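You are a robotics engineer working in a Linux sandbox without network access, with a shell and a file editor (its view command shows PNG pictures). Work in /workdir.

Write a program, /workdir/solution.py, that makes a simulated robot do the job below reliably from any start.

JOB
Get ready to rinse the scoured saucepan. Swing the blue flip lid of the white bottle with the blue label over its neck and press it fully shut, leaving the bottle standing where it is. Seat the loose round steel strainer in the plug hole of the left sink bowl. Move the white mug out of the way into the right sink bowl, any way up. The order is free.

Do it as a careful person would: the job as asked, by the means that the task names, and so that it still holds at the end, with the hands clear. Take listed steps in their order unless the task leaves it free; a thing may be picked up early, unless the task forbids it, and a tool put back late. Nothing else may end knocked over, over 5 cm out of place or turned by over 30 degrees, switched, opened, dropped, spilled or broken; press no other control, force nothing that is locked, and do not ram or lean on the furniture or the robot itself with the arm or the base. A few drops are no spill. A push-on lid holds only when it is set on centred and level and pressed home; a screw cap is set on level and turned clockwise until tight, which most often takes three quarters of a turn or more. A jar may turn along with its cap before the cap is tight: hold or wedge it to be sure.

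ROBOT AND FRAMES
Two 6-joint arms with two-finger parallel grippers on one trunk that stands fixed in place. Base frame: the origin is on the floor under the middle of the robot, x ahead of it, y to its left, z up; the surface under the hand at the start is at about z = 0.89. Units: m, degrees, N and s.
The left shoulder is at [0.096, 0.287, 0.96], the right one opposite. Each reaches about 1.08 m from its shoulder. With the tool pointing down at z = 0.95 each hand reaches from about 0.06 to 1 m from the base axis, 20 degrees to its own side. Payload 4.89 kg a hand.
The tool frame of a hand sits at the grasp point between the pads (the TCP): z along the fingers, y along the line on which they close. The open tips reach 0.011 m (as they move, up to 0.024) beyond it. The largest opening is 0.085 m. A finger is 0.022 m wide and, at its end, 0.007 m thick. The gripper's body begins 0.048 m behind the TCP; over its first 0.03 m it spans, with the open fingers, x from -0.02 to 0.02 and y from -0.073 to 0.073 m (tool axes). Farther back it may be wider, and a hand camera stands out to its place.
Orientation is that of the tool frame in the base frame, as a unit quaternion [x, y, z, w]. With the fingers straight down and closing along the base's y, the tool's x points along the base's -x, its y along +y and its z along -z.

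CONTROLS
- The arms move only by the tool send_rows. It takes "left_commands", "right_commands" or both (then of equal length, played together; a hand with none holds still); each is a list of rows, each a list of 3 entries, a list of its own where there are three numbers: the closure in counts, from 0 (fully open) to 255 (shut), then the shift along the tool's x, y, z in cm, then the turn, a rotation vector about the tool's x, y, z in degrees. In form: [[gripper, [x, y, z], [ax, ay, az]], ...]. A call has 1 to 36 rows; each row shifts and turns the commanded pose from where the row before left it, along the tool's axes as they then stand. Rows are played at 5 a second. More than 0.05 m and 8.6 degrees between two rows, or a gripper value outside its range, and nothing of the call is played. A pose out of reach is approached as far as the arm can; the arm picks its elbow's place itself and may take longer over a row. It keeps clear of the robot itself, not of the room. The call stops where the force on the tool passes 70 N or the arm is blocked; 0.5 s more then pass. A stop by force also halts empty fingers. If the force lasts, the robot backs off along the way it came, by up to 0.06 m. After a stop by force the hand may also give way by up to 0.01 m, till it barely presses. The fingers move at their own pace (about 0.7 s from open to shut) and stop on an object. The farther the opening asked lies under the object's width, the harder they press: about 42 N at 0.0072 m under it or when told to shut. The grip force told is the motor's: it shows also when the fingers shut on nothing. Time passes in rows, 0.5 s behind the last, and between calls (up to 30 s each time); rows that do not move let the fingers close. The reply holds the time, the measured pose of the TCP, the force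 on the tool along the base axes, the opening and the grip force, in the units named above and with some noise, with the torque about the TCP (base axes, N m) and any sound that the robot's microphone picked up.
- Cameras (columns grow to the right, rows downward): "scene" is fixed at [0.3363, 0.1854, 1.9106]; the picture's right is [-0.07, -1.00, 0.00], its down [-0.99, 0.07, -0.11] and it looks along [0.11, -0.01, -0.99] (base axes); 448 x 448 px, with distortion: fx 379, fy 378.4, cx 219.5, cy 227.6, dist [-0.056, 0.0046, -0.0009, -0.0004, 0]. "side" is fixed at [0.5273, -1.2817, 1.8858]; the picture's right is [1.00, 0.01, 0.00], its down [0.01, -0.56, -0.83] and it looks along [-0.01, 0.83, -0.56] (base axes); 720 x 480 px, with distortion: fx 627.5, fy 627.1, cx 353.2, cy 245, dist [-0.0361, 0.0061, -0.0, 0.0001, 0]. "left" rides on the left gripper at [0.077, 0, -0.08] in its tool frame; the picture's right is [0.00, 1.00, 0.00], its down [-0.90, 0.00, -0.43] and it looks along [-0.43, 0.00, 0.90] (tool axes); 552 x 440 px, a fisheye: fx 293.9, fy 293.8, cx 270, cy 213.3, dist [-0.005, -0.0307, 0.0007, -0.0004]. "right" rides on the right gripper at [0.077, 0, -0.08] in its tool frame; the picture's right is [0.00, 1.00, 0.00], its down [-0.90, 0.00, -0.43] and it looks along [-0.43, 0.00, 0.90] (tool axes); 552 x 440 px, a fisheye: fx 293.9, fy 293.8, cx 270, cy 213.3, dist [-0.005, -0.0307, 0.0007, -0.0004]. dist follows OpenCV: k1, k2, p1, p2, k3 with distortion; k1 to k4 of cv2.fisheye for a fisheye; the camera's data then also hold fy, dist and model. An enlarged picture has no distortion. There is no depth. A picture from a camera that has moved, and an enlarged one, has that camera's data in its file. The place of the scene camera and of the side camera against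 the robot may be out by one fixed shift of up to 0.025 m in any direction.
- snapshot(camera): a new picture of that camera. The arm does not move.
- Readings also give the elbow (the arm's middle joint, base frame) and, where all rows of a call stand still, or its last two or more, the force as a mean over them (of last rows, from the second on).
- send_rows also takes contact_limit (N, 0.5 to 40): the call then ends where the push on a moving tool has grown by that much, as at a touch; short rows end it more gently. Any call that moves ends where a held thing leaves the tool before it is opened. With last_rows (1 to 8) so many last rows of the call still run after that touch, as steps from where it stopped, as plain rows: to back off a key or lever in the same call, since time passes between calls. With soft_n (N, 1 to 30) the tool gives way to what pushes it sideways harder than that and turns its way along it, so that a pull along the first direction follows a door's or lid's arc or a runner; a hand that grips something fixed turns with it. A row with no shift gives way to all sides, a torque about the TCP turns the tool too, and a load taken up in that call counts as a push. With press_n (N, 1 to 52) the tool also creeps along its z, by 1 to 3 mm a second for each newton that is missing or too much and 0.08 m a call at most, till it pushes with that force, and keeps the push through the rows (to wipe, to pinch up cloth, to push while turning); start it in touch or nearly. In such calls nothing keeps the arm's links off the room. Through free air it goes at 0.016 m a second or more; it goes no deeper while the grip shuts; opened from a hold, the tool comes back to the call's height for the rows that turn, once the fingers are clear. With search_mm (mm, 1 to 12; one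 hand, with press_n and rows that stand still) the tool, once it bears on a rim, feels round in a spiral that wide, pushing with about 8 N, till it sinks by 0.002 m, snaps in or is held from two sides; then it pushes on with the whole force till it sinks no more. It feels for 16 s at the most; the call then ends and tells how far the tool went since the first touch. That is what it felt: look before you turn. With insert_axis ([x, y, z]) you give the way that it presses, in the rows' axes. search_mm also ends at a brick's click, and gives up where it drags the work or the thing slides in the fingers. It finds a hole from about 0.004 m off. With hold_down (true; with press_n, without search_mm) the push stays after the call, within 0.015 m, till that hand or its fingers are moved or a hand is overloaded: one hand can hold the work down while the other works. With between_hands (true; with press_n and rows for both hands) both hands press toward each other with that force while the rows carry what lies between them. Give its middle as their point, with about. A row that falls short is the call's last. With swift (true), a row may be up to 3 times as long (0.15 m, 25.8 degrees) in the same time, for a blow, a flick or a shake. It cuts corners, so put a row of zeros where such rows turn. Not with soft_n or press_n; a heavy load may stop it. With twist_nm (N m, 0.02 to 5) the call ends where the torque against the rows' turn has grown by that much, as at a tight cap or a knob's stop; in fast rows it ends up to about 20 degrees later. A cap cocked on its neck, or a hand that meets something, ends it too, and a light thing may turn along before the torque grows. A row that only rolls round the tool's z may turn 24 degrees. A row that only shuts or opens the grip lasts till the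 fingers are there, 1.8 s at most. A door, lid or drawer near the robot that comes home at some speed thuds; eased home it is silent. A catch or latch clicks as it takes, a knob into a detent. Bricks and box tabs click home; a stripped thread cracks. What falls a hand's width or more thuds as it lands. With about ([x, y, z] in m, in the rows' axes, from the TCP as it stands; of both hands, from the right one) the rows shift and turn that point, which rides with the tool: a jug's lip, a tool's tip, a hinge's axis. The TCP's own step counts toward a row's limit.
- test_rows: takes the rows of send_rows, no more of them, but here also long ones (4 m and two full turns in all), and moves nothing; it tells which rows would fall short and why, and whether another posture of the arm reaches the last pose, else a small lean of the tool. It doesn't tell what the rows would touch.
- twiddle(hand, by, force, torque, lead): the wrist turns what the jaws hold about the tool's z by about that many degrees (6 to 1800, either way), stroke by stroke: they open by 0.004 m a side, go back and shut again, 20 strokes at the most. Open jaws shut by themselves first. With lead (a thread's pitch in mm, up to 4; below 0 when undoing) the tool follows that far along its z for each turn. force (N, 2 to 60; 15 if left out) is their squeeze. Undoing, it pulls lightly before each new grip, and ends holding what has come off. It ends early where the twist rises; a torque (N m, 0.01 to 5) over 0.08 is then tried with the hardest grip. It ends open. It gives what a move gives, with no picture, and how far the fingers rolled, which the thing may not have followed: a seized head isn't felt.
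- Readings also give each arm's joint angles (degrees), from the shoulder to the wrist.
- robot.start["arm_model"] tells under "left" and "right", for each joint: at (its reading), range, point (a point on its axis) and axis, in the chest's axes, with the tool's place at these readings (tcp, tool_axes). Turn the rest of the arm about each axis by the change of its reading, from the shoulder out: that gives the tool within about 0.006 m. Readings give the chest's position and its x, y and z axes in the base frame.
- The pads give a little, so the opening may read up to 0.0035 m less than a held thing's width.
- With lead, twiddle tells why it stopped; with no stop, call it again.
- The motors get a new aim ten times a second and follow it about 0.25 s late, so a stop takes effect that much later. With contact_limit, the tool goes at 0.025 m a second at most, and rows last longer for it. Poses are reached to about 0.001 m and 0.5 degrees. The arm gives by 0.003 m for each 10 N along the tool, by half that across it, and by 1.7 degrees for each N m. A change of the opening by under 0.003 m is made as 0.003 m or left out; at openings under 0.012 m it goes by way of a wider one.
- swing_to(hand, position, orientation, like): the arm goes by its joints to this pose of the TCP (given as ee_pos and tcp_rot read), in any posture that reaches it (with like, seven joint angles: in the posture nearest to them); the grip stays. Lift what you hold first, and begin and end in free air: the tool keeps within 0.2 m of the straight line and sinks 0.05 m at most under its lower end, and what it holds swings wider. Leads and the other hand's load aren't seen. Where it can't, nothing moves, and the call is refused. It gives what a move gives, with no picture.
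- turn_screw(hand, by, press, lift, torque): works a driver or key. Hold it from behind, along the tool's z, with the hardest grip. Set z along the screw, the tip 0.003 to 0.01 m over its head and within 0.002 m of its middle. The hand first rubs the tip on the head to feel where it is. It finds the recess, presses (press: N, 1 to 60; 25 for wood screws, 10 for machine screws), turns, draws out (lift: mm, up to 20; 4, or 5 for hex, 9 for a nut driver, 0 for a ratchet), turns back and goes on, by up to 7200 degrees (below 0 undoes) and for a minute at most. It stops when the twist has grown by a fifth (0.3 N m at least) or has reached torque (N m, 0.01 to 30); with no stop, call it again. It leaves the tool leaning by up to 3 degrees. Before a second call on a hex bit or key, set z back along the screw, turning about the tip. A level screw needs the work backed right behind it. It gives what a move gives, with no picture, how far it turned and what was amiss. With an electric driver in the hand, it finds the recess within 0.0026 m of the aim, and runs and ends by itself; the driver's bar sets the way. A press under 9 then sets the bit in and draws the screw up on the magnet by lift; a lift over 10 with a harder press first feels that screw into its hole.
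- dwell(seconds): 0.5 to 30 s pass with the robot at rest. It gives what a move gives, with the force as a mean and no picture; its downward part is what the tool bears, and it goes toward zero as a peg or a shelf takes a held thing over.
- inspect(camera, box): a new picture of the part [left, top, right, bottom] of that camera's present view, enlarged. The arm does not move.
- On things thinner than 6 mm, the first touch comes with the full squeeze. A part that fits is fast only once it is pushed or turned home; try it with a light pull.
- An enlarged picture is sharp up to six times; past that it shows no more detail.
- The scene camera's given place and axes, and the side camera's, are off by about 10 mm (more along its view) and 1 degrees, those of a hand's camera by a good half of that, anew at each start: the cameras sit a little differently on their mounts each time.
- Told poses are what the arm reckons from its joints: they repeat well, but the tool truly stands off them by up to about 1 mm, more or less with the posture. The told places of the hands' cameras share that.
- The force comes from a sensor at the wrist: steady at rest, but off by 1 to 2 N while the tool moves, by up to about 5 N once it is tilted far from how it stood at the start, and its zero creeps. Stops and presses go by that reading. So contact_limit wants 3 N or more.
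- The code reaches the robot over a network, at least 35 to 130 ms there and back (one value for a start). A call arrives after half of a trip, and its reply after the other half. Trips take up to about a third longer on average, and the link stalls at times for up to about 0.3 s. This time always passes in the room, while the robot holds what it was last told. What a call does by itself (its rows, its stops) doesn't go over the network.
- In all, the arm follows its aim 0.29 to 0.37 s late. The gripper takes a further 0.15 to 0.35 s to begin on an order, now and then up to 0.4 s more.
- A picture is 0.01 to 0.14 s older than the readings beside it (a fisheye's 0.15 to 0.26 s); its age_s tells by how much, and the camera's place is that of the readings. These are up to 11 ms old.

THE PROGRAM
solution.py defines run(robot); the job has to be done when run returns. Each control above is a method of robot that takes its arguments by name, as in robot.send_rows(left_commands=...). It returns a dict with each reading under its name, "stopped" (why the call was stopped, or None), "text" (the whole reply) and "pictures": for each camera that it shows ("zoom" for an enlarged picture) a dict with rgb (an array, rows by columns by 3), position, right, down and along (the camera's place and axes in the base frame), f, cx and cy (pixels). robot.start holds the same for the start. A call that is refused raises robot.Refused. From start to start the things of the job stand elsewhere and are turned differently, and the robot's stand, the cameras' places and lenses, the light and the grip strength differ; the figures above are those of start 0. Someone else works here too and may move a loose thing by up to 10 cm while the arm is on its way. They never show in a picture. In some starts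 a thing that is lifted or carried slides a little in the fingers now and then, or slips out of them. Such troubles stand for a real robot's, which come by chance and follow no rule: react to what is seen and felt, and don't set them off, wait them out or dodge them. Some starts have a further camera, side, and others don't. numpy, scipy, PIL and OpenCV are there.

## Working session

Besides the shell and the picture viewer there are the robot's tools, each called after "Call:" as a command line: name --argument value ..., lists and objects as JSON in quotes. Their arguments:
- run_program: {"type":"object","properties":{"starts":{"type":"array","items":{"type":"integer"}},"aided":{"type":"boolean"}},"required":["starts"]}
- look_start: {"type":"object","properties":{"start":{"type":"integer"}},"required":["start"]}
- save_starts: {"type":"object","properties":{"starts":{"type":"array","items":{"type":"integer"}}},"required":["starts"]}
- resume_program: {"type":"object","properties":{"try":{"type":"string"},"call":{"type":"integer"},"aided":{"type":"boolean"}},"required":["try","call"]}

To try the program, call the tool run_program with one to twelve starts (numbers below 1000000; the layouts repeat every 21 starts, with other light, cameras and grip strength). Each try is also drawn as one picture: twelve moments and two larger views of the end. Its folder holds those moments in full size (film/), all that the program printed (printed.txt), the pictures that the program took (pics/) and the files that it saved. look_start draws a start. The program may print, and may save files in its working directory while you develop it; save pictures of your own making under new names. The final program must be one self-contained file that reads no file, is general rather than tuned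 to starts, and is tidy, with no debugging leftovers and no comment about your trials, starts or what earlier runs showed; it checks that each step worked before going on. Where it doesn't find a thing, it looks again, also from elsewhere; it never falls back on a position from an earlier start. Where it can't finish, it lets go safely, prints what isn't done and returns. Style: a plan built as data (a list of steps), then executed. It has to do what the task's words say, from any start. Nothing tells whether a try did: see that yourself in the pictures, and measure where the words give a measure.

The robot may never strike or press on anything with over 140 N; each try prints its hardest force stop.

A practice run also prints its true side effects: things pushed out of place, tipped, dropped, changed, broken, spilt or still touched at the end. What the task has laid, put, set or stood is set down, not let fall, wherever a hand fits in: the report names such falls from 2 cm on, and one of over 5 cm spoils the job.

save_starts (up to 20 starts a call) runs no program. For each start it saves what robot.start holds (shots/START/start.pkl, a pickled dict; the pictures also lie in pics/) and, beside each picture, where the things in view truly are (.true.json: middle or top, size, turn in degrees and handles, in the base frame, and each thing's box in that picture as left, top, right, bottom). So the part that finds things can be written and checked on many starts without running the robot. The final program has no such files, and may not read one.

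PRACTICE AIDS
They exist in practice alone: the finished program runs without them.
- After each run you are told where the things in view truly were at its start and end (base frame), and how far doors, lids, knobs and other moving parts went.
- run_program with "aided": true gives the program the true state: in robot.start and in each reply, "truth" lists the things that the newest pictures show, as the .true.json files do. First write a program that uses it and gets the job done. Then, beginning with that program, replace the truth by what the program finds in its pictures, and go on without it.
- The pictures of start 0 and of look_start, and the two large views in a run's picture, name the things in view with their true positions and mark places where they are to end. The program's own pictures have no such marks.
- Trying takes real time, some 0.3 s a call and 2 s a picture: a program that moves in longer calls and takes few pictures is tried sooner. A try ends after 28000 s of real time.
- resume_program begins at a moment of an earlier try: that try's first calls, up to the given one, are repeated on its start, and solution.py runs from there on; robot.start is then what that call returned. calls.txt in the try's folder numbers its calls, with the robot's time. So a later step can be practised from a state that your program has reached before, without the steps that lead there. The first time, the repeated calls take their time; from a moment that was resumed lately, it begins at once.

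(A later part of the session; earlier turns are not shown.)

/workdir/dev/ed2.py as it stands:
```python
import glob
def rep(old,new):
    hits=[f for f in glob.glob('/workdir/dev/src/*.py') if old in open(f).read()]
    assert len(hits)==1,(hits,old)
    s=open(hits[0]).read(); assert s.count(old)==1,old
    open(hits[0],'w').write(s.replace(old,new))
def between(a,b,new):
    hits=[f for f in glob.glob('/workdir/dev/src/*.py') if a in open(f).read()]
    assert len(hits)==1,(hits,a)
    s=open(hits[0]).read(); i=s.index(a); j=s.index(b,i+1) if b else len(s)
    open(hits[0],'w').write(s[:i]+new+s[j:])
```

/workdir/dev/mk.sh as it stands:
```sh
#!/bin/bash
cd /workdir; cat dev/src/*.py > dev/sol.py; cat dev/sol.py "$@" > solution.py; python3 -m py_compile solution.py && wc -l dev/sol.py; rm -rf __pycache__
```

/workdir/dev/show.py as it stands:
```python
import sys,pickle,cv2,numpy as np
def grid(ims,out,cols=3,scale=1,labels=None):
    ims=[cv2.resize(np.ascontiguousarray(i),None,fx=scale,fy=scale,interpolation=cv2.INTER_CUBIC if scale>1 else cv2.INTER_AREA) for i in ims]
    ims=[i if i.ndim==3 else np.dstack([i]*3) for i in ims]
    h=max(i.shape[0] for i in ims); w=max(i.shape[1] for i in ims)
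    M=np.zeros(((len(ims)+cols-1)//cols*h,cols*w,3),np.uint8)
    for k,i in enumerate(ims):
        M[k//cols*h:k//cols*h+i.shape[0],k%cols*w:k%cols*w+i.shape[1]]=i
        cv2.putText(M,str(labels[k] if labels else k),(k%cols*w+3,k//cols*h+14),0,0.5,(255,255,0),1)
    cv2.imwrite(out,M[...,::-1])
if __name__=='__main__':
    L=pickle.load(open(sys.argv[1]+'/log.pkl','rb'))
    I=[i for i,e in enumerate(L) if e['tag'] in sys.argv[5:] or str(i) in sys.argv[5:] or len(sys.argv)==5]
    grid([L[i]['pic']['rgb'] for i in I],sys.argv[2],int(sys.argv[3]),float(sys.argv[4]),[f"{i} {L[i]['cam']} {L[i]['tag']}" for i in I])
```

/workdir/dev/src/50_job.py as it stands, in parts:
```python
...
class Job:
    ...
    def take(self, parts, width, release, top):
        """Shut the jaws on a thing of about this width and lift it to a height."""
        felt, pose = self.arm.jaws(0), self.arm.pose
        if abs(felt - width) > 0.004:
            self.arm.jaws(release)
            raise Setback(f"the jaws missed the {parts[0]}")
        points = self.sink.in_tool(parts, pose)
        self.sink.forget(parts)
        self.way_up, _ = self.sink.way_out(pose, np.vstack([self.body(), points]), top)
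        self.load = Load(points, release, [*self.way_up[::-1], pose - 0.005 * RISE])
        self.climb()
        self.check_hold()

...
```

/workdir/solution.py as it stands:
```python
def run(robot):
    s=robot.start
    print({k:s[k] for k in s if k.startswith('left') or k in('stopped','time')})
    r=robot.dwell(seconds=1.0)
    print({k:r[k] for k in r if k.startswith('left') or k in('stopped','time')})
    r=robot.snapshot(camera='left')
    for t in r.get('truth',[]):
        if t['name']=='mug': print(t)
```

View /workdir/runs/026_start1005/film.png

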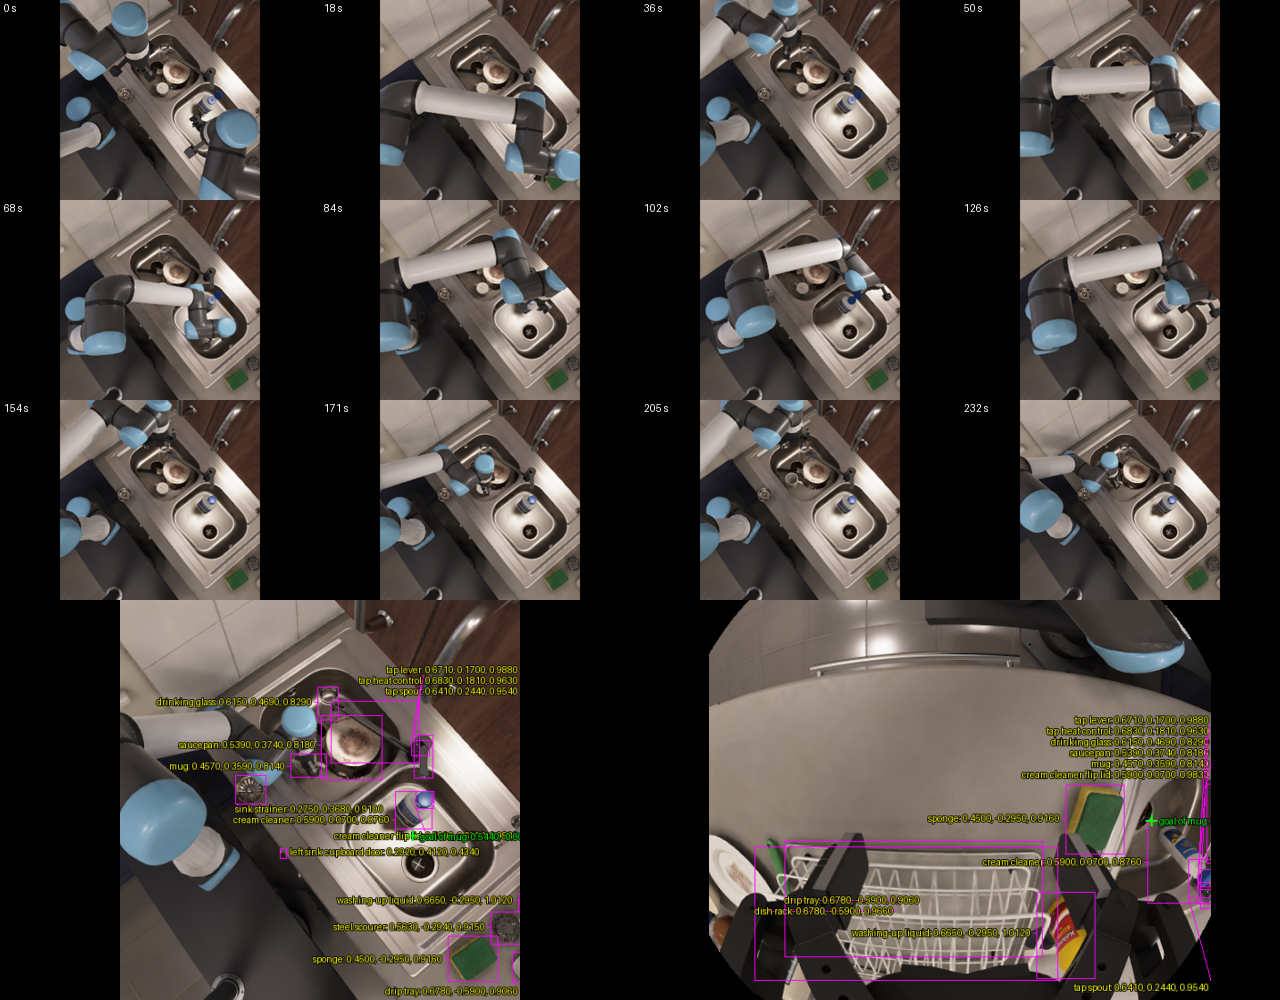

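View /workdir/runs/026_start1005/pics/174_left.png

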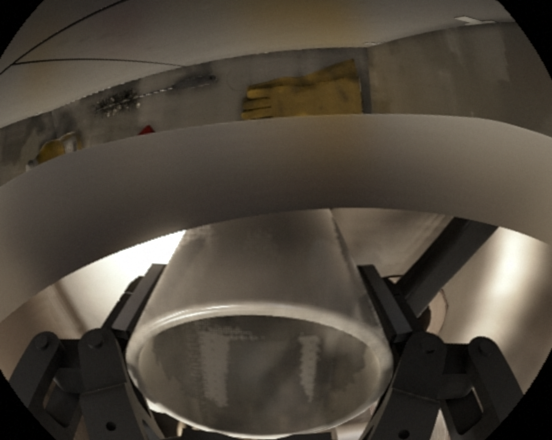

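```bash
cd /workdir; cat dev/src/30_space.py; cut -c1-170 runs/024_start1004/calls.txt | sed -n 105,120p
```

```text
# ---------------------------------------------------------------- free space

Rod = namedtuple("Rod", "start end radius")


def post(place, top, radius):
    return Rod(np.array([*place[:2], FLOOR_Z - 0.05]), np.array([*place[:2], top]), radius)


def disc(centre, axis, thickness, radius):
    return Rod(centre - axis * thickness / 2, centre + axis * thickness / 2, radius)


def rod_distance(rod, points):
    offsets = points - (rod.start + rod.end) / 2
    along = offsets @ unit(rod.end - rod.start)
    side = np.sqrt(np.maximum(np.einsum("...i,...i", offsets, offsets) - along ** 2, 0)) - rod.radius
    return corner_distance(side, np.abs(along) - np.linalg.norm(rod.end - rod.start) / 2)


def corner_distance(first, second):
    """The signed distance to a square corner, from the signed distances to its two faces."""
    return np.sqrt(np.maximum(first, 0) ** 2 + np.maximum(second, 0) ** 2) + np.minimum(np.maximum(first, second), 0)


def surface(rods):
    return np.concatenate([centre + rod.radius * spokes(unit(rod.end - rod.start), 24)
                           for rod in rods for centre in np.linspace(rod.start, rod.end, 3)])


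def pan_solid(pan):
    out = heading(pan[2])
    handle = Rod([*pan[:2], FLOOR_Z + 0.047] + 0.075 * out, [*pan[:2], FLOOR_Z + 0.014] + 0.232 * out, 0.0125)
    return [post(pan, PAN_TOP_Z, PAN_RADIUS), post(pan, FLOOR_Z + 0.006, PAN_LIP_RADIUS), handle]


def bottle_solid(cap):
    across = 0.018 * heading(cap[3] + 90)
    return [post(cap[:3] + across, cap[2] - 0.03, 0.023), post(cap[:3] - across, cap[2] - 0.03, 0.023),
            post(cap, cap[2], 0.023), disc(lid_centre(cap), lid_axes(cap)[2], LID_THICKNESS, 0.023)]


def mug_solid(mug):
    return [disc(mug[:3], unit(mug[3:6]), MUG_HEIGHT, MUG_RADIUS)]


def mug_handle_solid(mug):
    bow = mug_bow(mug)
    return [Rod(start, end, MUG_BOW_RADIUS + 0.001) for start, end in zip(bow, bow[1:])]


def strainer_solid(strainer):
    axis = unit(strainer[3:6])
    return [disc(strainer[:3] - 0.001 * axis, axis, 0.002, STRAINER_RADIUS)]


def fingertip_reach(opening):
    return 0.024 - 0.013 * (opening / WIDEST) ** 2


def box_edges(*spans):
    """Points along the edges of a box."""
    points = lattice(*(np.linspace(low, high, int((high - low) / 0.008) + 2) for low, high in spans))
    on_face = np.isclose(points[..., None], spans).any(-1)
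    return points[on_face.sum(1) >= 2]


def hand_points(opening):
    """Points on the gripper, its camera and the wrist, in the tool frame."""
    half, tip = opening / 2, fingertip_reach(opening)
    link = np.linspace((half + 0.026, tip - 0.051), (0.058 + 0.1 * half, -0.065 - 0.54 * half), 5)
    finger = np.concatenate([
        box_edges((-0.011, 0.011), (half, half + 0.0075), (tip - 0.0375, tip)),
        box_edges((-0.008, 0.008), (half + 0.008, half + 0.015), (tip - 0.04, tip - 0.007)),
        box_edges((-0.0195, 0.0195), (half, half + 0.015), (tip - 0.06, tip - 0.04)),
        *(box_edges((-0.014, 0.014), (y - 0.001, y + 0.0065), (z - 0.003, z + 0.004)) for y, z in link)])
    wrist = [0.039 * spokes(UP, 20) + z * UP for z in np.arange(-0.28, -0.09, 0.02)]
    return np.concatenate([finger, finger * [1, -1, 1], *wrist,
                           box_edges((-0.02, 0.02), (-0.035, 0.035), (-0.1, -0.048)),
                           box_edges((-0.057, -0.033), (-0.03, 0.03), (-0.12, -0.084)),
                           box_edges((0.064, 0.1), (-0.014, 0.014), (-0.114, -0.083))])


def arm_bearing(wrists):
    """The azimuth of the plane in which the left arm works when its wrist is at these places."""
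    reach = wrists[..., :2] - [0.06, 0.42]
    return azimuth(reach) + np.degrees(np.arcsin(np.minimum(0.1333 / np.linalg.norm(reach, axis=-1), 1)))


def outer_wrist(poses):
    """The middle of the left arm's first wrist housing at its outer end, which comes nearest to the side wall."""
    fingers = tool_axes(poses)[..., 2]
    wrist = poses[..., :3] - 0.242 * fingers
    outward = heading(arm_bearing(wrist) + 90)
    return wrist - 0.1 * unit(np.cross(fingers, outward)) + 0.147 * outward


class Sink:
    """Where the sink unit is, and the solids of the things that were found in and around it."""

    def __init__(self, right_hole):
        self.solids, self.left_hole_seen = {}, False
        self.anchor(right_hole, right_hole + HOLE_SPACING * heading(90))

    def anchor(self, right_hole, left_hole):
        self.right_hole, self.left_hole = right_hole, left_hole
        self.turn = azimuth(left_hole - right_hole) - 90
        self.solids["tap"] = [Rod(self.place(start), self.place(end), radius) for start, end, radius in TAP]

    def place(self, local):
        return local @ turning(self.turn).T + self.left_hole * [1, 1, 0]

    def local(self, points):
        return (points - self.left_hole * [1, 1, 0]) @ turning(self.turn)

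    def in_tool(self, names, pose):
        """Points on the named things, in the frame of a tool pose."""
        return (surface([rod for name in names for rod in self.solids[name]]) - pose[:3]) @ tool_axes(pose)

    def forget(self, names):
        for name in names:
            self.solids.pop(name, None)

    def inside(self, bowl, points):
        """How far the points are within a bowl's rim, seen from above."""
        offsets = np.abs(self.local(points)[..., :2] - bowl.middle) - (BOWL_HALF - BOWL_CORNER)
        return BOWL_CORNER - corner_distance(offsets[..., 0], offsets[..., 1])

    def distance(self, points, without=()):
        z = points[..., 2]
        taper = 0.1 * np.maximum(RIM_Z - z, 0)
        wall = np.maximum(self.inside(LEFT_BOWL, points), self.inside(RIGHT_BOWL, points)) - taper
        hollow = BOWL_FILLET - corner_distance(BOWL_FILLET - wall, BOWL_FILLET - (z - FLOOR_Z))
        drain = -rod_distance(disc(self.left_hole, UP, 2 * HOLE_DEPTH, HOLE_RADIUS), points)
        steel = corner_distance(np.maximum(hollow, drain), z - RIM_Z)
        nearest = np.minimum(steel, SIDE_WALL_Y - self.local(points)[..., 1])
        for name, rods in self.solids.items():
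            for rod in [] if name in without else rods:
                nearest = np.minimum(nearest, rod_distance(rod, points))
        return nearest

    def clearance(self, poses, body, without=()):
        """For each tool pose, the least gap round the body's points and the wrist; named things may be left out."""
        flat = poses.reshape(-1, 6)
        gaps = np.concatenate([self.distance(part[:, None, :3] + body @ tool_axes(part).swapaxes(1, 2), without).min(1)
                               for part in np.array_split(flat, len(flat) // 50 + 1)])
        return np.minimum(gaps, SIDE_WALL_Y - 0.045 - self.local(outer_wrist(flat))[:, 1]).reshape(poses.shape[:-1])

    def way_out(self, pose, body, top, without=()):
        """The clearest way up from a low pose, with a sidestep if something overhangs it, and its clearance."""
        options = lattice([0.009, 0.018, 0.03, 0.045], np.arange(0, 360, 22.5), [0, WRIST_LEVER])
        options = np.vstack([np.zeros(3), options])
        aside = options[:, :1] * heading(options[:, 1])
        sidesteps = np.column_stack([aside, np.zeros(len(aside)), -options[:, 2:] * aside[:, :2]])
        rises = np.r_[0.015, 0.018, 0.023, np.linspace(0.029, max(top - pose[2], 0.04), 10)]
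        shares = np.r_[0, 0.4, 0.8, np.ones(10)]
        ways = pose + rises[:, None] * RISE + shares[:, None] * sidesteps[:, None]
        gaps = np.minimum(self.clearance(ways, body, without), 0.012)
        best = np.argmax(gaps.min(1) + gaps.mean(1) - 0.1 * options[:, 0])
        return list(ways[best, [0, 1, 2, 3, -1]]), gaps[best].min()


105 151.6 s inspect
106 156.3 s test_rows
107 157.4 s test_rows
108 159.0 s send_rows
109 159.9 s test_rows
110 165.0 s send_rows
111 166.6 s send_rows
112 167.7 s dwell
113 167.7 s inspect
114 174.7 s send_rows
115 176.4 s send_rows
116 178.2 s send_rows
117 179.7 s send_rows
118 184.0 s send_rows
119 184.2 s test_rows
120 187.7 s send_rows
```

Call:
resume_program --try "024_start1004" --call 115 --aided true

```text
start 1004: the program ran to its end; ended at 178 s after 2 calls; force stops 0; side effects: white mug is still touched; picture: runs/027_start1004/film.png
truly, at the start (base frame, m): cream cleaner flip lid middle [0.673, 0.02, 0.995], turned to 120.0 degrees (shut 0.0, open 150.0); sink strainer middle [0.325, 0.318, 0.91], turned -90.0 degrees; left plug hole top [0.584, 0.385, 0.749], turned -90.0 degrees; mug middle [0.51, 0.258, 0.813], turned 102.0 degrees; right sink bowl top [0.594, -0.051, 0.773], turned -90.0 degrees; tap spout middle [0.691, 0.194, 0.954], turned to 0.0 degrees (shut 0.0, open 113.0); drinking glass middle [0.665, 0.419, 0.829], turned -90.0 degrees; sponge middle [0.5, -0.345, 0.916]; saucepan middle [0.588, 0.322, 0.818], turned 134.0 degrees; tap lever middle [0.721, 0.12, 0.988], turned to -0.0 degrees (shut 0.0, open 24.0); steel scourer middle [0.613, -0.344, 0.915]; tap heat control middle [0.733, 0.131, 0.963], turned to 45.0 degrees (shut 45.0, open -45.0); washing-up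 liquid middle [0.715, -0.345, 1.012], turned -15.0 degrees; dish rack middle [0.728, -0.64, 0.966], turned -90.0 degrees
truly, at the end (base frame, m): cream cleaner flip lid middle [0.64, 0.02, 0.983], turned to -0.0 degrees (shut 0.0, open 150.0); sink strainer middle [0.325, 0.318, 0.91], turned -90.0 degrees; left plug hole top [0.584, 0.385, 0.749], turned -90.0 degrees; mug middle [0.51, 0.259, 0.814], turned 102.0 degrees; right sink bowl top [0.594, -0.051, 0.773], turned -90.0 degrees; saucepan middle [0.588, 0.322, 0.818], turned 134.0 degrees; tap spout middle [0.691, 0.194, 0.954], turned to 0.0 degrees (shut 0.0, open 113.0); drinking glass middle [0.665, 0.419, 0.829], turned -90.0 degrees; cream cleaner middle [0.64, 0.02, 0.876], turned -90.0 degrees; tap heat control middle [0.733, 0.131, 0.963], turned to 45.0 degrees (shut 45.0, open -45.0); tap lever middle [0.721, 0.12, 0.988], turned to -0.0 degrees (shut 0.0, open 24.0); sponge middle [0.5, -0.345, 0.916]; dishwasher program dial middle [0.305, -0.61, 0.777], turned to 0.0 degrees (shut 0.0, open 240.0); steel scourer middle [0.613, -0.344, 0.915]; left sink cupboard door middle [0.342, 0.362, 0.434], turned to 0.0 degrees (shut 0.0, open 80.0); washing-up liquid middle [0.715, -0.345, 1.012], turned -15.0 degrees
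truly, parts that move: cream cleaner flip lid turns from 0 (shut) to 150 (open) degrees: 120 at the start, -0 to 120 on the way, -0 at the end; tap spout turns from 0 (shut) to 113 (open) degrees: 0 at the start, 0 to 0 on the way, 0 at the end; tap lever turns from 0 (shut) to 24 (open) degrees: -0 at the start, -0 to -0 on the way, -0 at the end; tap heat control turns from 45 (shut) to -45 (open) degrees: 45 at the start, 45 to 45 on the way, 45 at the end; dishwasher program dial turns from 0 (shut) to 240 (open) degrees: 0 at the start, 0 to 0 on the way, 0 at the end; soap pump slides from 0 (shut) to 13 (open) mm: -0 at the start, -0 to -0 on the way, -0 at the end; left sink cupboard door turns from 0 (shut) to 80 (open) degrees: 0 at the start, 0 to 0 on the way, 0 at the end
{'stopped': None, 'time': 176.4, 'left_ee_pos': [0.514, 0.2428, 0.8184], 'left_tcp_rot': [0.192, 0.981, 0.002, 0.001], 'left_contact_force': [-0.1, -0.3, 0.6], 'left_mean force': [-0.13, -0.22, 0.77], 'left_ft_torque': [0.03, -0.04, -0.01], 'left_grip_width': 0.0716, 'left_finger_force': 37.5, 'left_joint angles': [5.5, 16.9, 0.0, 124.5, 141.6, 90.2, -16.6], 'left_elbow': [0.182, 0.4011, 1.367], "left joints allow a turn about the tool's z of": [150.0, -190.0]}
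{'stopped': None, 'time': 178.0, 'left_ee_pos': [0.514, 0.2428, 0.8184], 'left_tcp_rot': [0.192, 0.981, 0.002, 0.001], 'left_contact_force': [0.6, 0.3, 0.6], 'left_mean force': [-0.17, -0.2, 0.53], 'left_ft_torque': [0.01, 0.08, -0.01], 'left_grip_width': 0.0713, 'left_finger_force': 36.8, 'left_joint angles': [5.5, 16.9, 0.0, 124.5, 141.6, 90.2, -16.6], 'left_elbow': [0.182, 0.4011, 1.367]}
{'name': 'mug', 'centre': [0.51, 0.259, 0.814], 'size': [0.104, 0.069, 0.081], 'yaw': 102.0, 'tilt': 180, 'foot_top_z': [0.773, 0.854], 'handles': [[0.5, 0.302, 0.799]]}
```

```bash
cd /workdir/dev; python3 - <<'E'
from ed2 import *
rep("        if abs(felt - width) > 0.004:\n", "        if abs(felt - width) > 0.003 + 0.08 * width:\n")
E
cd /workdir; grep -n "abs(felt" dev/src/*.py; dev/mk.sh dev/wrap.py
echo "--- messages in all runs so far"; for f in runs/*/printed.txt; do grep -H -E "left the (tool|fingers)|not where" $f | cut -c1-110; done | sed 's#runs/##; s#/printed.txt##' | head -50
```

```text
dev/src/50_job.py:69:        if abs(felt - width) > 0.003 + 0.08 * width:
1284 dev/sol.py
--- messages in all runs so far
008_start0:71.1 left [0.5137, 0.2424, 0.9773] F [-0.3, -0.4, 0.4] T [0.07, -0.05, 0.01] w 0.0
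008_start0:   SHORT ["left joints allow a turn about the tool's z of: [150.0, -190.0]", 'ches
014_start17:seat the strainer in the left plug hole: the strainer is not where it was
014_start17:seat the strainer in the left plug hole: the strainer is not where it was
014_start17:seat the strainer in the left plug hole: the strainer is not where it was
014_start17:seat the strainer in the left plug hole: the strainer is not where it was
014_start9:seat the strainer in the left plug hole: the strainer is not where it was
014_start9:seat the strainer in the left plug hole: the strainer is not where it was
014_start9:seat the strainer in the left plug hole: the strainer is not where it was
014_start9:seat the strainer in the left plug hole: the strainer is not where it was
017_start13:seat the strainer in the left plug hole: the strainer is not where it was
017_start13:seat the strainer in the left plug hole: the strainer is not where it was
017_start13:seat the strainer in the left plug hole: the strainer is not where it was
017_start13:seat the strainer in the left plug hole: the strainer is not where it was
017_start19:move the mug into the right bowl: stopped in row 13 (left hand): the held thing l
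017_start23:move the mug into the right bowl: the mug is not where it was
020_start24:move the mug into the right bowl: the thing left the fingers
020_start24:seat the strainer in the left plug hole: the thing left the fingers
020_start25:move the mug into the right bowl: the thing left the fingers
020_start25:move the mug into the right bowl: stopped in row 11 (left hand): the held thing l
020_start25:seat the strainer in the left plug hole: the thing left the fingers
020_start25:seat the strainer in the left plug hole: the strainer is not where it was
020_start26:move the mug into the right bowl: the thing left the fingers
020_start26:seat the strainer in the left plug hole: the thing left the fingers
020_start27:move the mug into the right bowl: the thing left the fingers
020_start27:seat the strainer in the left plug hole: the thing left the fingers
020_start28:move the mug into the right bowl: the thing left the fingers
020_start28:seat the strainer in the left plug hole: the thing left the fingers
020_start29:move the mug into the right bowl: the thing left the fingers
020_start29:seat the strainer in the left plug hole: the thing left the fingers
020_start30:move the mug into the right bowl: the thing left the fingers
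020_start30:seat the strainer in the left plug hole: the thing left the fingers
020_start31:move the mug into the right bowl: the thing left the fingers
020_start31:seat the strainer in the left plug hole: the thing left the fingers
021_start25:move the mug into the right bowl: the thing left the fingers
021_start27:move the mug into the right bowl: the mug is not where it was
021_start27:move the mug into the right bowl: the thing left the fingers
021_start27:seat the strainer in the left plug hole: the thing left the fingers
021_start31:move the mug into the right bowl: the thing left the fingers
021_start31:seat the strainer in the left plug hole: the thing left the fingers
021_start32:move the mug into the right bowl: the thing left the fingers
021_start32:seat the strainer in the left plug hole: the thing left the fingers
021_start32:seat the strainer in the left plug hole: stopped in row 14 (left hand): the held 
021_start33:move the mug into the right bowl: the thing left the fingers
021_start33:seat the strainer in the left plug hole: the thing left the fingers
021_start34:move the mug into the right bowl: the thing left the fingers
021_start34:seat the strainer in the left plug hole: the thing left the fingers
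022_start28:seat the strainer in the left plug hole: stopped in row 6 (left hand): the held t
023_start24:xb: stopped in row 12 (left hand): the held thing left the tool; the commanded po
024_start1005:move the mug into the right bowl: stopped in row 10 (left hand): the held thing
```

Call:
run_program --starts '[1005,1004]' --aided true

```text
start 1005: the program ran to its end; ended at 344 s after 212 calls; force stops 0; side effects: none; picture: runs/028_start1005/film.png
truly, at the start (base frame, m): cream cleaner flip lid middle [0.623, 0.07, 0.995], turned to 120.0 degrees (shut 0.0, open 150.0); sink strainer middle [0.275, 0.368, 0.91], turned -90.0 degrees; mug middle [0.46, 0.308, 0.813], turned 102.0 degrees; right sink bowl top [0.544, -0.001, 0.773], turned -90.0 degrees; tap spout middle [0.641, 0.244, 0.954], turned to 0.0 degrees (shut 0.0, open 113.0); tap lever middle [0.671, 0.17, 0.988], turned to -0.0 degrees (shut 0.0, open 24.0); cream cleaner middle [0.59, 0.07, 0.876], turned -90.0 degrees; sponge middle [0.45, -0.295, 0.916]
truly, at the end (base frame, m): cream cleaner flip lid middle [0.59, 0.07, 0.983], turned to -0.0 degrees (shut 0.0, open 150.0); sink strainer middle [0.534, 0.433, 0.759], turned -28.0 degrees; left plug hole top [0.534, 0.435, 0.749], turned -90.0 degrees; mug middle [0.485, 0.043, 0.814], turned 77.0 degrees; right sink bowl top [0.544, -0.001, 0.773], turned -90.0 degrees; tap lever middle [0.671, 0.17, 0.988], turned to -0.0 degrees (shut 0.0, open 24.0); tap spout middle [0.641, 0.244, 0.954], turned to 0.0 degrees (shut 0.0, open 113.0); tap heat control middle [0.683, 0.181, 0.963], turned to 45.0 degrees (shut 45.0, open -45.0); cream cleaner middle [0.59, 0.07, 0.876], turned -90.0 degrees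; sponge middle [0.45, -0.295, 0.916]; steel scourer middle [0.563, -0.294, 0.915]; saucepan middle [0.538, 0.372, 0.818], turned 134.0 degrees; dish rack middle [0.678, -0.59, 0.966], turned -90.0 degrees; washing-up liquid middle [0.665, -0.295, 1.012], turned -15.0 degrees; drip tray middle [0.678, -0.59, 0.906], turned -90.0 degrees; soap pump middle [0.751, -0.125, 0.976], slid to -0.0 (shut 0.0, open 0.013)
truly, parts that move: cream cleaner flip lid turns from 0 (shut) to 150 (open) degrees: 120 at the start, -0 to 120 on the way, -0 at the end; tap spout turns from 0 (shut) to 113 (open) degrees: 0 at the start, 0 to 0 on the way, 0 at the end; tap lever turns from 0 (shut) to 24 (open) degrees: -0 at the start, -0 to -0 on the way, -0 at the end; tap heat control turns from 45 (shut) to -45 (open) degrees: 45 at the start, 45 to 45 on the way, 45 at the end; soap pump slides from 0 (shut) to 13 (open) mm: -0 at the start, -0 to -0 on the way, -0 at the end; left sink cupboard door turns from 0 (shut) to 80 (open) degrees: 0 at the start, 0 to 0 on the way, 0 at the end; right sink cupboard door turns from 0 (shut) to 108 (open) degrees: 0 at the start, 0 to 0 on the way, 0 at the end
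All done.

start 1004: the program ran to its end; ended at 508 s after 310 calls; force stops 0; side effects: none; picture: runs/028_start1004/film.png
truly, at the start (base frame, m): cream cleaner flip lid middle [0.673, 0.02, 0.995], turned to 120.0 degrees (shut 0.0, open 150.0); sink strainer middle [0.325, 0.318, 0.91], turned -90.0 degrees; left plug hole top [0.584, 0.385, 0.749], turned -90.0 degrees; mug middle [0.51, 0.258, 0.813], turned 102.0 degrees; right sink bowl top [0.594, -0.051, 0.773], turned -90.0 degrees; tap spout middle [0.691, 0.194, 0.954], turned to 0.0 degrees (shut 0.0, open 113.0); drinking glass middle [0.665, 0.419, 0.829], turned -90.0 degrees; sponge middle [0.5, -0.345, 0.916]; saucepan middle [0.588, 0.322, 0.818], turned 134.0 degrees; tap lever middle [0.721, 0.12, 0.988], turned to -0.0 degrees (shut 0.0, open 24.0); steel scourer middle [0.613, -0.344, 0.915]; tap heat control middle [0.733, 0.131, 0.963], turned to 45.0 degrees (shut 45.0, open -45.0); washing-up liquid middle [0.715, -0.345, 1.012], turned -15.0 degrees; dish rack middle [0.728, -0.64, 0.966], turned -90.0 degrees
truly, at the end (base frame, m): 
truly, parts that move: cream cleaner flip lid turns from 0 (shut) to 150 (open) degrees: 120 at the start, -0 to 120 on the way, -0 at the end; tap spout turns from 0 (shut) to 113 (open) degrees: 0 at the start, 0 to 0 on the way, 0 at the end; tap lever turns from 0 (shut) to 24 (open) degrees: -0 at the start, -0 to -0 on the way, -0 at the end; tap heat control turns from 45 (shut) to -45 (open) degrees: 45 at the start, 45 to 45 on the way, 45 at the end; dishwasher program dial turns from 0 (shut) to 240 (open) degrees: 0 at the start, 0 to 0 on the way, 0 at the end; soap pump slides from 0 (shut) to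 13 (open) mm: -0 at the start, -0 to -0 on the way, -0 at the end; left sink cupboard door turns from 0 (shut) to 80 (open) degrees: 0 at the start, 0 to 0 on the way, 0 at the end; right sink cupboard door turns from 0 (shut) to 108 (open) degrees: 0 at the start, 0 to 0 on the way, 0 at the end
seat the strainer in the left plug hole: its check does not hold
All done.
```

```bash
cd /workdir; cat dev/tr.sh; dev/tr.sh 028_start1004 215 510 | cut -c1-210
```

```text
#!/bin/bash
# tr.sh run from to
awk -v a=$2 -v b=$3 '$1>=a && $1<=b' /workdir/runs/$1/trace.txt | grep -v "study_left\|sight_hole\|0\.     0\.     1\.    \] 0\.[01]" | sed -e "s/{'contact_limit': 3.5}//" -e 's/  */ /g' -e 's/[a-z_]*_outline//' -e 's/ [0-9.]*s$//' -e 's/array//g' | cut -c1-190
217.1 fit search  [25, 26, 27] [ 0.5314 -0.019 0.8135 0. 0. 1. ] 0.76
217.1 fit search  [25, 26, 27] [ 0.5316 -0.0192 0.8126 0.003 0.019 1.0132] 0.8
231.1 fit find_cap  [28, 29, 30] [ 0.6411 0.0209 0.9783 6.9291 -2.3645] 0.59
260.8 fit search  [34, 35] [0.3256 0.3165 0.9205 0. 0. 1. ] 0.52
260.8 fit search  [34, 35] [0.324 0.3175 0.9166 0.1308 0.0156 0.9994] 0.59
260.8 way_out (([0.5841, 0.3857, 0.7845, 0. , 0. , 0. ]), ([ 0. , 0.03 , 0.1105, 0. , -0. , -7.95 ]), 0.0041)
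260.8 reachable [ 0.5809 0.3889 0.7833 40.5221 -12.8217 13.0663]
260.8 way_out (([ 0.5809, 0.3889, 0.7983, 40.5221, -12.8217, 13.0663]), ([ 0.0069, 0.0166, 0.1617, 0. , -1.8254, -4.4069]), 0.0041)
260.8 way_out (([ 0.581 , 0.3887, 0.7983, 43.5221, -12.7074, 12.2804]), ([ 0.0069, 0.0166, 0.1617, 0. , -1.8254, -4.4069]), 0.0041)
260.8 way_out (([ 0.5806, 0.3888, 0.7982, 40.3445, -14.0338, 12.6123]), ([ 0.0069, 0.0166, 0.1618, 0. , -1.8254, -4.4069]), 0.0041)
260.8 way_out (([ 0.5807, 0.3886, 0.7983, 43.8222, -13.8517, 11.6392]), ([ 0.0069, 0.0166, 0.1617, 0. , -1.8254, -4.4069]), 0.0041)
260.8 reachable [ 0.3224 0.3197 0.9343 40.5221 -12.8217 13.0663]
269.0 way_out (([ 0.3224, 0.3197, 0.9493, 40.5221, -12.8217, 13.0663]), ([0. , 0. , 0.025, 0. , 0. , 0. ]), 0.0009)
276.2 fit confirm  [36] [0.3252 0.3175 0.9205 0. 0. 1. ] 0.69
280.8 [0.3218 0.3207 0.9335] w 0.0209 [0.5, -0.8, 0.0] TOUCH 
281.9 [0.3219 0.3207 0.9332] w 0.0209 [0.7, -0.9, 0.0] TOUCH 
283.8 way_out (([ 0.3219, 0.3207, 0.9483, 40.3924, -12.9903, 12.9919]), ([0. , 0. , 0.025, 0. , 0. , 0. ]), 0.012)
298.5 [0.587 0.4068 0.8124] w 0.0137 [0.0, -0.8, -0.6] 
299.7 fit strainer_in_hand  [37] [ 0.5969 0.4063 0.7956 -0.0359 -0.0229 1. ] 0.39
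304.9 [0.5756 0.3885 0.7908] w 0.0137 [0.4, -1.4, -0.5] TOUCH 
306.1 [0.5757 0.3884 0.7904] w 0.0137 [0.1, -1.1, -0.4] TOUCH 
331.7 fit strainer_at_hole  [38, 39, 40] [0.5806 0.3847 0.7724 0.1663 0.0551 1. ] 0.45
331.7 PRINT seat the strainer in the left plug hole: its check does not hold
349.7 fit search  [41, 42, 43] [0.5804 0.3847 0.7935 0. 0. 1. ] 0.3
393.3 fit search  [48, 49, 50] [ 0.5778 -0.1021 0.7935 0. 0. 1. ] 0.18
393.3 fit search  [41, 42, 43] [0.5803 0.3845 0.7701 0.1605 0.0872 1.2127] 0.51
393.3 fit search  [44, 45] [0.4347 0.5401 0.9442 0.0068 0.6716 0.8898] 0.49
393.3 fit search  [46, 47] [ 0.582 0.179 0.9164 -0.1446 -0.6299 0.5919] 0.18
393.3 fit search  [48, 49, 50] [ 0.5792 -0.1023 0.7878 -0.2549 0.3365 0.7043] 0.25
415.4 fit search  [41, 42, 43, 51, 52, 53] [0.5802 0.3844 0.7702 0.1916 0.0369 1.1821] 0.52
431.1 fit strainer_at_hole  [54, 55, 56] [0.58 0.3845 0.7727 0.1537 0.0351 1. ] 0.47
431.1 way_out (([0.5838, 0.3858, 0.7845, 0. , 0. , 0. ]), ([ 0.0069, 0.0166, 0.1105, 0. , -1.8254, -4.4069]), 0.0042)
431.1 reachable [ 0.5803 0.3889 0.7832 45.203 -14.1413 12.3834]
431.1 way_out (([ 0.5803, 0.3889, 0.7982, 45.203 , -14.1413, 12.3834]), ([ 0.0069, 0.0166, 0.1618, 0. , -1.8254, -4.4069]), 0.0041)
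431.1 way_out (([ 0.5813, 0.3889, 0.7984, 51.7196, -10.0757, 12.6146]), ([ 0.0069, 0.0166, 0.1616, 0. , -1.8254, -4.4069]), 0.0041)
431.1 way_out (([ 0.5808, 0.389 , 0.7983, 44.2789, -12.0652, 12.8768]), ([ 0.0069, 0.0166, 0.1617, 0. , -1.8254, -4.4069]), 0.0041)
431.1 way_out (([ 0.5807, 0.389 , 0.7983, 48.9987, -12.3407, 12.9101]), ([ 0.0069, 0.0166, 0.1617, 0. , -1.8254, -4.4069]), 0.0041)
431.1 reachable [ 0.5786 0.3881 0.7867 46.3971 -5.5905 14.2397]
439.1 way_out (([ 0.5786, 0.3881, 0.8017, 46.3971, -5.5905, 14.2397]), ([ 0.0034, -0.0083, 0.1583, 0. , 0. , 0. ]), 0.0006)
450.6 fit confirm  [57] [0.58 0.3847 0.7727 0.1537 0.0351 1. ] 0.25
455.6 [0.5787 0.3881 0.7855] w 0.0209 [0.4, -0.3, -0.7] TOUCH 
456.7 [0.579 0.3882 0.7841] w 0.0209 [0.7, -0.5, 0.0] TOUCH 
458.4 way_out (([ 0.5789, 0.3889, 0.8008, 46.3516, -5.9395, 14.458 ]), ([ 0.0069, 0.0166, 0.1592, 0. , -1.8254, -4.4069]), -0.0003)
472.3 [0.5883 0.4044 0.8125] w 0.0115 [0.0, -1.1, -1.0] 
473.4 fit strainer_in_hand  [58] [ 0.5947 0.4053 0.7997 -0.3154 0.0432 1. ] 0.38
478.8 [0.5764 0.3865 0.7868] w 0.0115 [0.9, -1.6, 0.2] TOUCH 
480.0 [0.5763 0.3865 0.7868] w 0.0115 [0.7, -1.3, -0.1] TOUCH 
502.5 fit strainer_at_hole  [59, 60, 61] [ 0.5857 0.3851 0.7691 -0.0152 -0.0135 1. ] 0.54
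508.1 PRINT All done.
508.1 real 544.8181340694427 cpu 48.895429971
```

```bash
cd /workdir; cat dev/ov.py; cat dev/src/10_vision.py dev/src/20_shapes.py
```

```text
import sys,time; sys.path.insert(0,'/workdir/dev')
from show import *
from sol import *
np.set_printoptions(precision=4,suppress=True,linewidth=170)
_C={}
def LOG(r):
    if r not in _C: _C[r]=pickle.load(open(f'/workdir/runs/{r}/log.pkl','rb'))
    return _C[r]
def V(r,i,ch=brightness):
    e=LOG(r)[i]; v=View(e['pic'],e['tool'],e['corr'],ch); v.truth=e['truth']; return v
def draw(v,*sp,edges=True):
    im=v.picture['rgb'].copy()
    if edges: im[v.edge_distance.min(0)==0]=(0,255,0)
    for (shape,p),c in zip(sp,[(255,0,0),(0,160,255),(255,255,0)]):
        P,T,W=shape(np.array(p,float)[None],v.position)
        for u in v.pixels(P[(W>0)&T.any(-1)]): cv2.circle(im,tuple(np.rint(u).astype(int)),2,c,-1)
    return im
# ---------------------------------------------------------------- matching outlines to pictures

def brightness(rgb):
    return rgb.mean(-1)


def blueness(rgb):
    return rgb[..., 2] - rgb[..., 0]


class View:
    """A picture of the hand camera that tells how well an outline in space lies on its edges."""

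    DIRECTIONS = 12
    HIDDEN = 0.3

    def __init__(self, picture, tool, correction, channel=brightness):
        self.picture, self.tool = picture, tool
        self.shade = cv2.GaussianBlur(channel(picture["rgb"].astype(np.float32)), (0, 0), 1.2)
        self.correct(correction)

    def correct(self, correction):
        """Shift and turn the camera on its mount, then tip the whole tool in the plane of the arm and across it."""
        told = np.array([self.picture[key] for key in ("right", "down", "along")]).T
        sag = Rotation.from_rotvec(turning(arm_bearing(self.tool)) @ [*correction[6:8], 0]).as_matrix()
        self.position = self.tool[:3] + sag @ (self.picture["position"] + told @ correction[:3] - self.tool[:3])
        self.axes = sag @ told @ Rotation.from_rotvec(correction[3:6]).as_matrix()

    def pixels(self, points):
        return project(self.picture, (points - self.position) @ self.axes)

    def read(self, image, pixels, *layer):
        """The image's values at the pixels, NaN outside of it."""
        height, width = image.shape[-2:]
        u, v = np.rint(np.moveaxis(pixels, -1, 0)).astype(int)
        inside = (u >= 0) & (u < width) & (v >= 0) & (v < height)
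        return np.where(inside, image[(*layer, v * inside, u * inside)], np.nan)

    def shades(self, points):
        return self.read(self.shade, self.pixels(points))

    @cached_property
    def edge_distance(self):
        """For each direction, the distance in pixels to the nearest sharp edge that runs that way."""
        dx, dy = (cv2.Sobel(self.shade, cv2.CV_32F, *order, scale=8) for order in ((1, 0), (0, 1)))
        slope = np.hypot(dx, dy)
        floor = max(35.0, 220 * float(np.percentile(np.abs(cv2.Laplacian(self.shade, cv2.CV_32F)), 45)))
        edges = cv2.Canny(dx.astype(np.int16), dy.astype(np.int16), floor, 2 * floor, L2gradient=True) > 0
        edges &= slope > 1.2 * cv2.GaussianBlur(slope, (0, 0), 3)
        direction = np.arctan2(dx, -dy) / np.pi * self.DIRECTIONS
        layers = [edges & ((direction - k + 1) % self.DIRECTIONS < 2) for k in range(self.DIRECTIONS)]
        return np.array([cv2.distanceTransform((~layer).astype(np.uint8), cv2.DIST_L2, 3) for layer in layers])

    def match(self, points, tangents, tolerance):
        """Per point, up to 1 on an edge along its tangent, less for edges across it; without a tangent it is hidden."""
        pixels = self.pixels(points)
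        run = self.pixels(points + 0.001 * tangents) - pixels
        direction = np.rint(np.arctan2(run[..., 1], run[..., 0]) / np.pi * self.DIRECTIONS).astype(int)
        reach = np.maximum(2.0, tolerance * self.picture["f"] / np.linalg.norm(points - self.position, axis=-1))
        distances = (self.read(self.edge_distance, pixels, k % self.DIRECTIONS)
                     for k in (direction, direction + self.DIRECTIONS // 2))
        along, across = (1 - (np.fmin(distance, reach) / reach) ** 2 for distance in distances)
        return np.where(tangents.any(-1), along - 0.5 * across, self.HIDDEN)


def project(lens, points):
    """Pixels of points that are given in the camera's axes."""
    if lens.get("model") == "fisheye":
        radius = np.hypot(points[..., 0], points[..., 1]) + 1e-9
        angle = np.minimum(np.arctan2(radius, points[..., 2]), 1.45)
        scale = angle * np.polyval([*lens["dist"][::-1], 1], angle ** 2) / radius
    else:
        scale = 1 / np.maximum(points[..., 2], 1e-3)
    return points[..., :2] * scale[..., None] * [lens["f"], lens.get("fy", lens["f"])] + [lens["cx"], lens["cy"]]


def score(shape, poses, views, tolerance):
    """The share of a shape's outline that lies on edges, for each pose."""
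    total = np.zeros(len(poses))
    for first in range(0, len(poses), 2000):
        for view in views:
            points, tangents, weights = shape(poses[first:first + 2000], view.position)
            total[first:first + 2000] += (view.match(points, tangents, tolerance) * weights).sum(1) / weights.sum(1)
    return total / len(views)


def fit(shape, views, guesses, spread, coarse=0.005, fine=0.001, keep=30):
    """Climb from the most promising guesses to the pose whose outline matches best; gives it and its score."""
    random = np.random.default_rng(0)
    poses, marks = guesses, score(shape, guesses, views, coarse)
    for tolerance, width, count in np.geomspace([coarse, 1, keep], [fine, 0.15 * fine / coarse, 1.5], 14):
        parents = poses[np.argsort(-marks)[:int(count)]]
        steps = random.normal(size=(len(parents), max(30, 200 // len(parents)), poses.shape[1])) * spread * width
        steps[:, 0] = 0
        brood = parents[:, None] + steps
        marks = score(shape, brood.reshape(-1, poses.shape[1]), views, tolerance).reshape(brood.shape[:2])
        poses, marks = brood[np.arange(len(brood)), marks.argmax(1)], marks.max(1)
    return poses[marks.argmax()], marks.max()


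def ring(centres, axes, radius, count=32, weight=1.0):
    axes = np.broadcast_to(axes, centres.shape)
    out = spokes(axes, count)
    return centres[:, None] + radius * out, np.cross(axes[:, None], out), np.full(out.shape[:2], weight)


def line(starts, ends, count=8, weight=1.0):
    points = starts[:, None] + np.linspace(0, 1, count)[:, None] * (ends - starts)[:, None]
    return points, np.broadcast_to(unit(ends - starts)[:, None], points.shape), np.ones(points.shape[:2]) * weight


def joined(*outlines):
    return tuple(np.concatenate(parts, 1) for parts in zip(*outlines))


def drum(centres, axes, radius, length, eye, behind=1.0):
    """What the eye sees of a cylinder's edges; all but the near end weigh `behind`."""
    sight = unit(eye - centres)
    near = axes * np.where((axes * sight).sum(1, keepdims=True) < 0, -length / 2, length / 2)
    far_points, far_tangents, _ = ring(centres - near, axes, radius)
    visible = ((far_points - (centres - near)[:, None]) * (eye - far_points)).sum(-1) > 0
    side = radius * unit(np.cross(axes, sight))
    slant = np.linalg.norm(np.cross(near, sight), axis=1, keepdims=True) / radius
    flanks = (line(middle - 0.85 * near, middle + 0.85 * near, 8, behind * visible.any(1, keepdims=True) * slant)
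              for middle in (centres + side, centres - side))
    return joined(ring(centres + near, axes, radius), (far_points, far_tangents, behind * visible), *flanks)


# ---------------------------------------------------------------- outlines of the things

def level(poses, z):
    return np.column_stack([poses[:, :2], np.full(len(poses), z)])


def hole_outline(poses, eye):
    return ring(poses, UP, HOLE_RADIUS, 48)


def pan_outline(poses, eye):
    return ring(level(poses, PAN_TOP_Z), UP, 0.077, 48)


def pan_handle_outline(poses, eye):
    """Poses are the pan's x and y and the azimuth of its handle."""
    out, side = heading(poses[:, 2]), 0.0102 * heading(poses[:, 2] + 90)
    root, end = level(poses, FLOOR_Z + 0.039) + 0.115 * out, level(poses, FLOOR_Z + 0.019) + 0.215 * out
    return joined(line(root + side, end + side, 12), line(root - side, end - side, 12))


def glass_outline(poses, eye):
    return joined(ring(level(poses, GLASS_TOP_Z - 0.002), UP, 0.0252), ring(level(poses, FLOOR_Z + 0.001), UP, 0.0295))


def lid_axes(poses):
    """The hinge, the way from it along the lid, and the lid's normal.

    Poses are the top of the cap, the azimuth of the hinge from there, and how far the lid is open.
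    """
    back, angle = heading(poses[..., 3]), np.radians(np.maximum(poses[..., 4:5], 0))
    hinge = poses[..., :3] + CAP_RADIUS * back + HINGE_RISE * UP
    return hinge, UP * np.sin(angle) - back * np.cos(angle), UP * np.cos(angle) + back * np.sin(angle)


def lid_centre(poses):
    hinge, along, normal = lid_axes(poses)
    return hinge + CAP_RADIUS * along + (LID_THICKNESS / 2 - HINGE_RISE) * normal


def flip_cap_outline(poses, eye):
    """The silhouette of the cap and its lid together."""
    parts = [(poses[:, :3] - CAP_HEIGHT / 2 * UP, np.tile(UP, (len(poses), 1)), CAP_HEIGHT),
             (lid_centre(poses), lid_axes(poses)[2], LID_THICKNESS)]
    drums = (drum(centres, axes, CAP_RADIUS, length, eye) for centres, axes, length in parts)
    points, tangents, weights = joined(*drums)
    for centres, axes, length in parts:
        tangents[pierces(eye, points, centres, axes, CAP_RADIUS - 0.0005, length - 0.001)] = 0
    return points, tangents, weights


def pierces(eye, points, centres, axes, radius, length):
    """Whether the lines of sight through the points go through the cylinders."""
    start, ray, axes = (eye - centres)[:, None], points - eye, axes[:, None]
    height, climb = (start * axes).sum(-1), (ray * axes).sum(-1) + 1e-12
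    start, ray = start - height[..., None] * axes, ray - climb[..., None] * axes
    ends = np.sort([(way * length / 2 - height) / climb for way in (1, -1)], axis=0)
    nearest = np.clip(-(start * ray).sum(-1) / ((ray * ray).sum(-1) + 1e-12), *ends)
    return np.linalg.norm(start + nearest[..., None] * ray, axis=-1) < radius


def mug_outline(poses, eye):
    return drum(poses[:, :3], unit(poses[:, 3:6]), MUG_RADIUS, MUG_HEIGHT - 0.001, eye, behind=0.5)


def mug_rest_height(axis):
    return MUG_HEIGHT / 2 * axis[2] + MUG_RADIUS * np.hypot(*axis[:2])


def mug_bow(poses):
    """The handle's corners. Poses are the mug's centre, its axis toward its base, and the way its handle points."""
    return [poses[..., :3] + along * poses[..., 3:6] + out * poses[..., 6:9] for out, along in MUG_BOW]


def mug_handle_outline(poses, eye):
    bow = mug_bow(poses)
    sides = [MUG_BOW_RADIUS * unit(np.cross(end - start, eye - start)) for start, end in zip(bow, bow[1:])]
    return joined(*(line(start + way * side, end + way * side, 4)
                    for start, end, side in zip(bow, bow[1:], sides) for way in (1, -1)))


def strainer_outline(poses, eye):
    """Both edges of the rim, the knob and the slots; the centre is in the plane of the rim, at the top of the knob."""
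    centres, axes = poses[:, :3], unit(poses[:, 3:6])
    out = spokes(axes, 24)
    slots = (centres - 0.013 * axes)[:, None] + 0.02 * out, out, np.ones(out.shape[:2])
    return joined(ring(centres, axes, STRAINER_RADIUS), ring(centres + 0.0004 * axes, axes, 0.0352, 20),
                  ring(centres - 0.0014 * axes, axes, 0.0052, 14), slots)


def strainer_rest_height(axis):
    return np.hypot(STRAINER_HEIGHT * axis[2], STRAINER_RADIUS * np.hypot(*axis[:2]))


# A thing to be found: the radius of a ball that holds it, the scores from which it is plainly or likely there, and
# how far it may be tipped.
Thing = namedtuple("Thing", "name outline channel extent plain likely steepest")
CAP = Thing("bottle's cap", flip_cap_outline, blueness, 0.07, 0.45, 0.38, 0)
MUG = Thing("mug", mug_outline, brightness, 0.08, 0.55, 0.38, 180)
STRAINER = Thing("strainer", strainer_outline, brightness, 0.058, 0.38, 0.25, 30)
```

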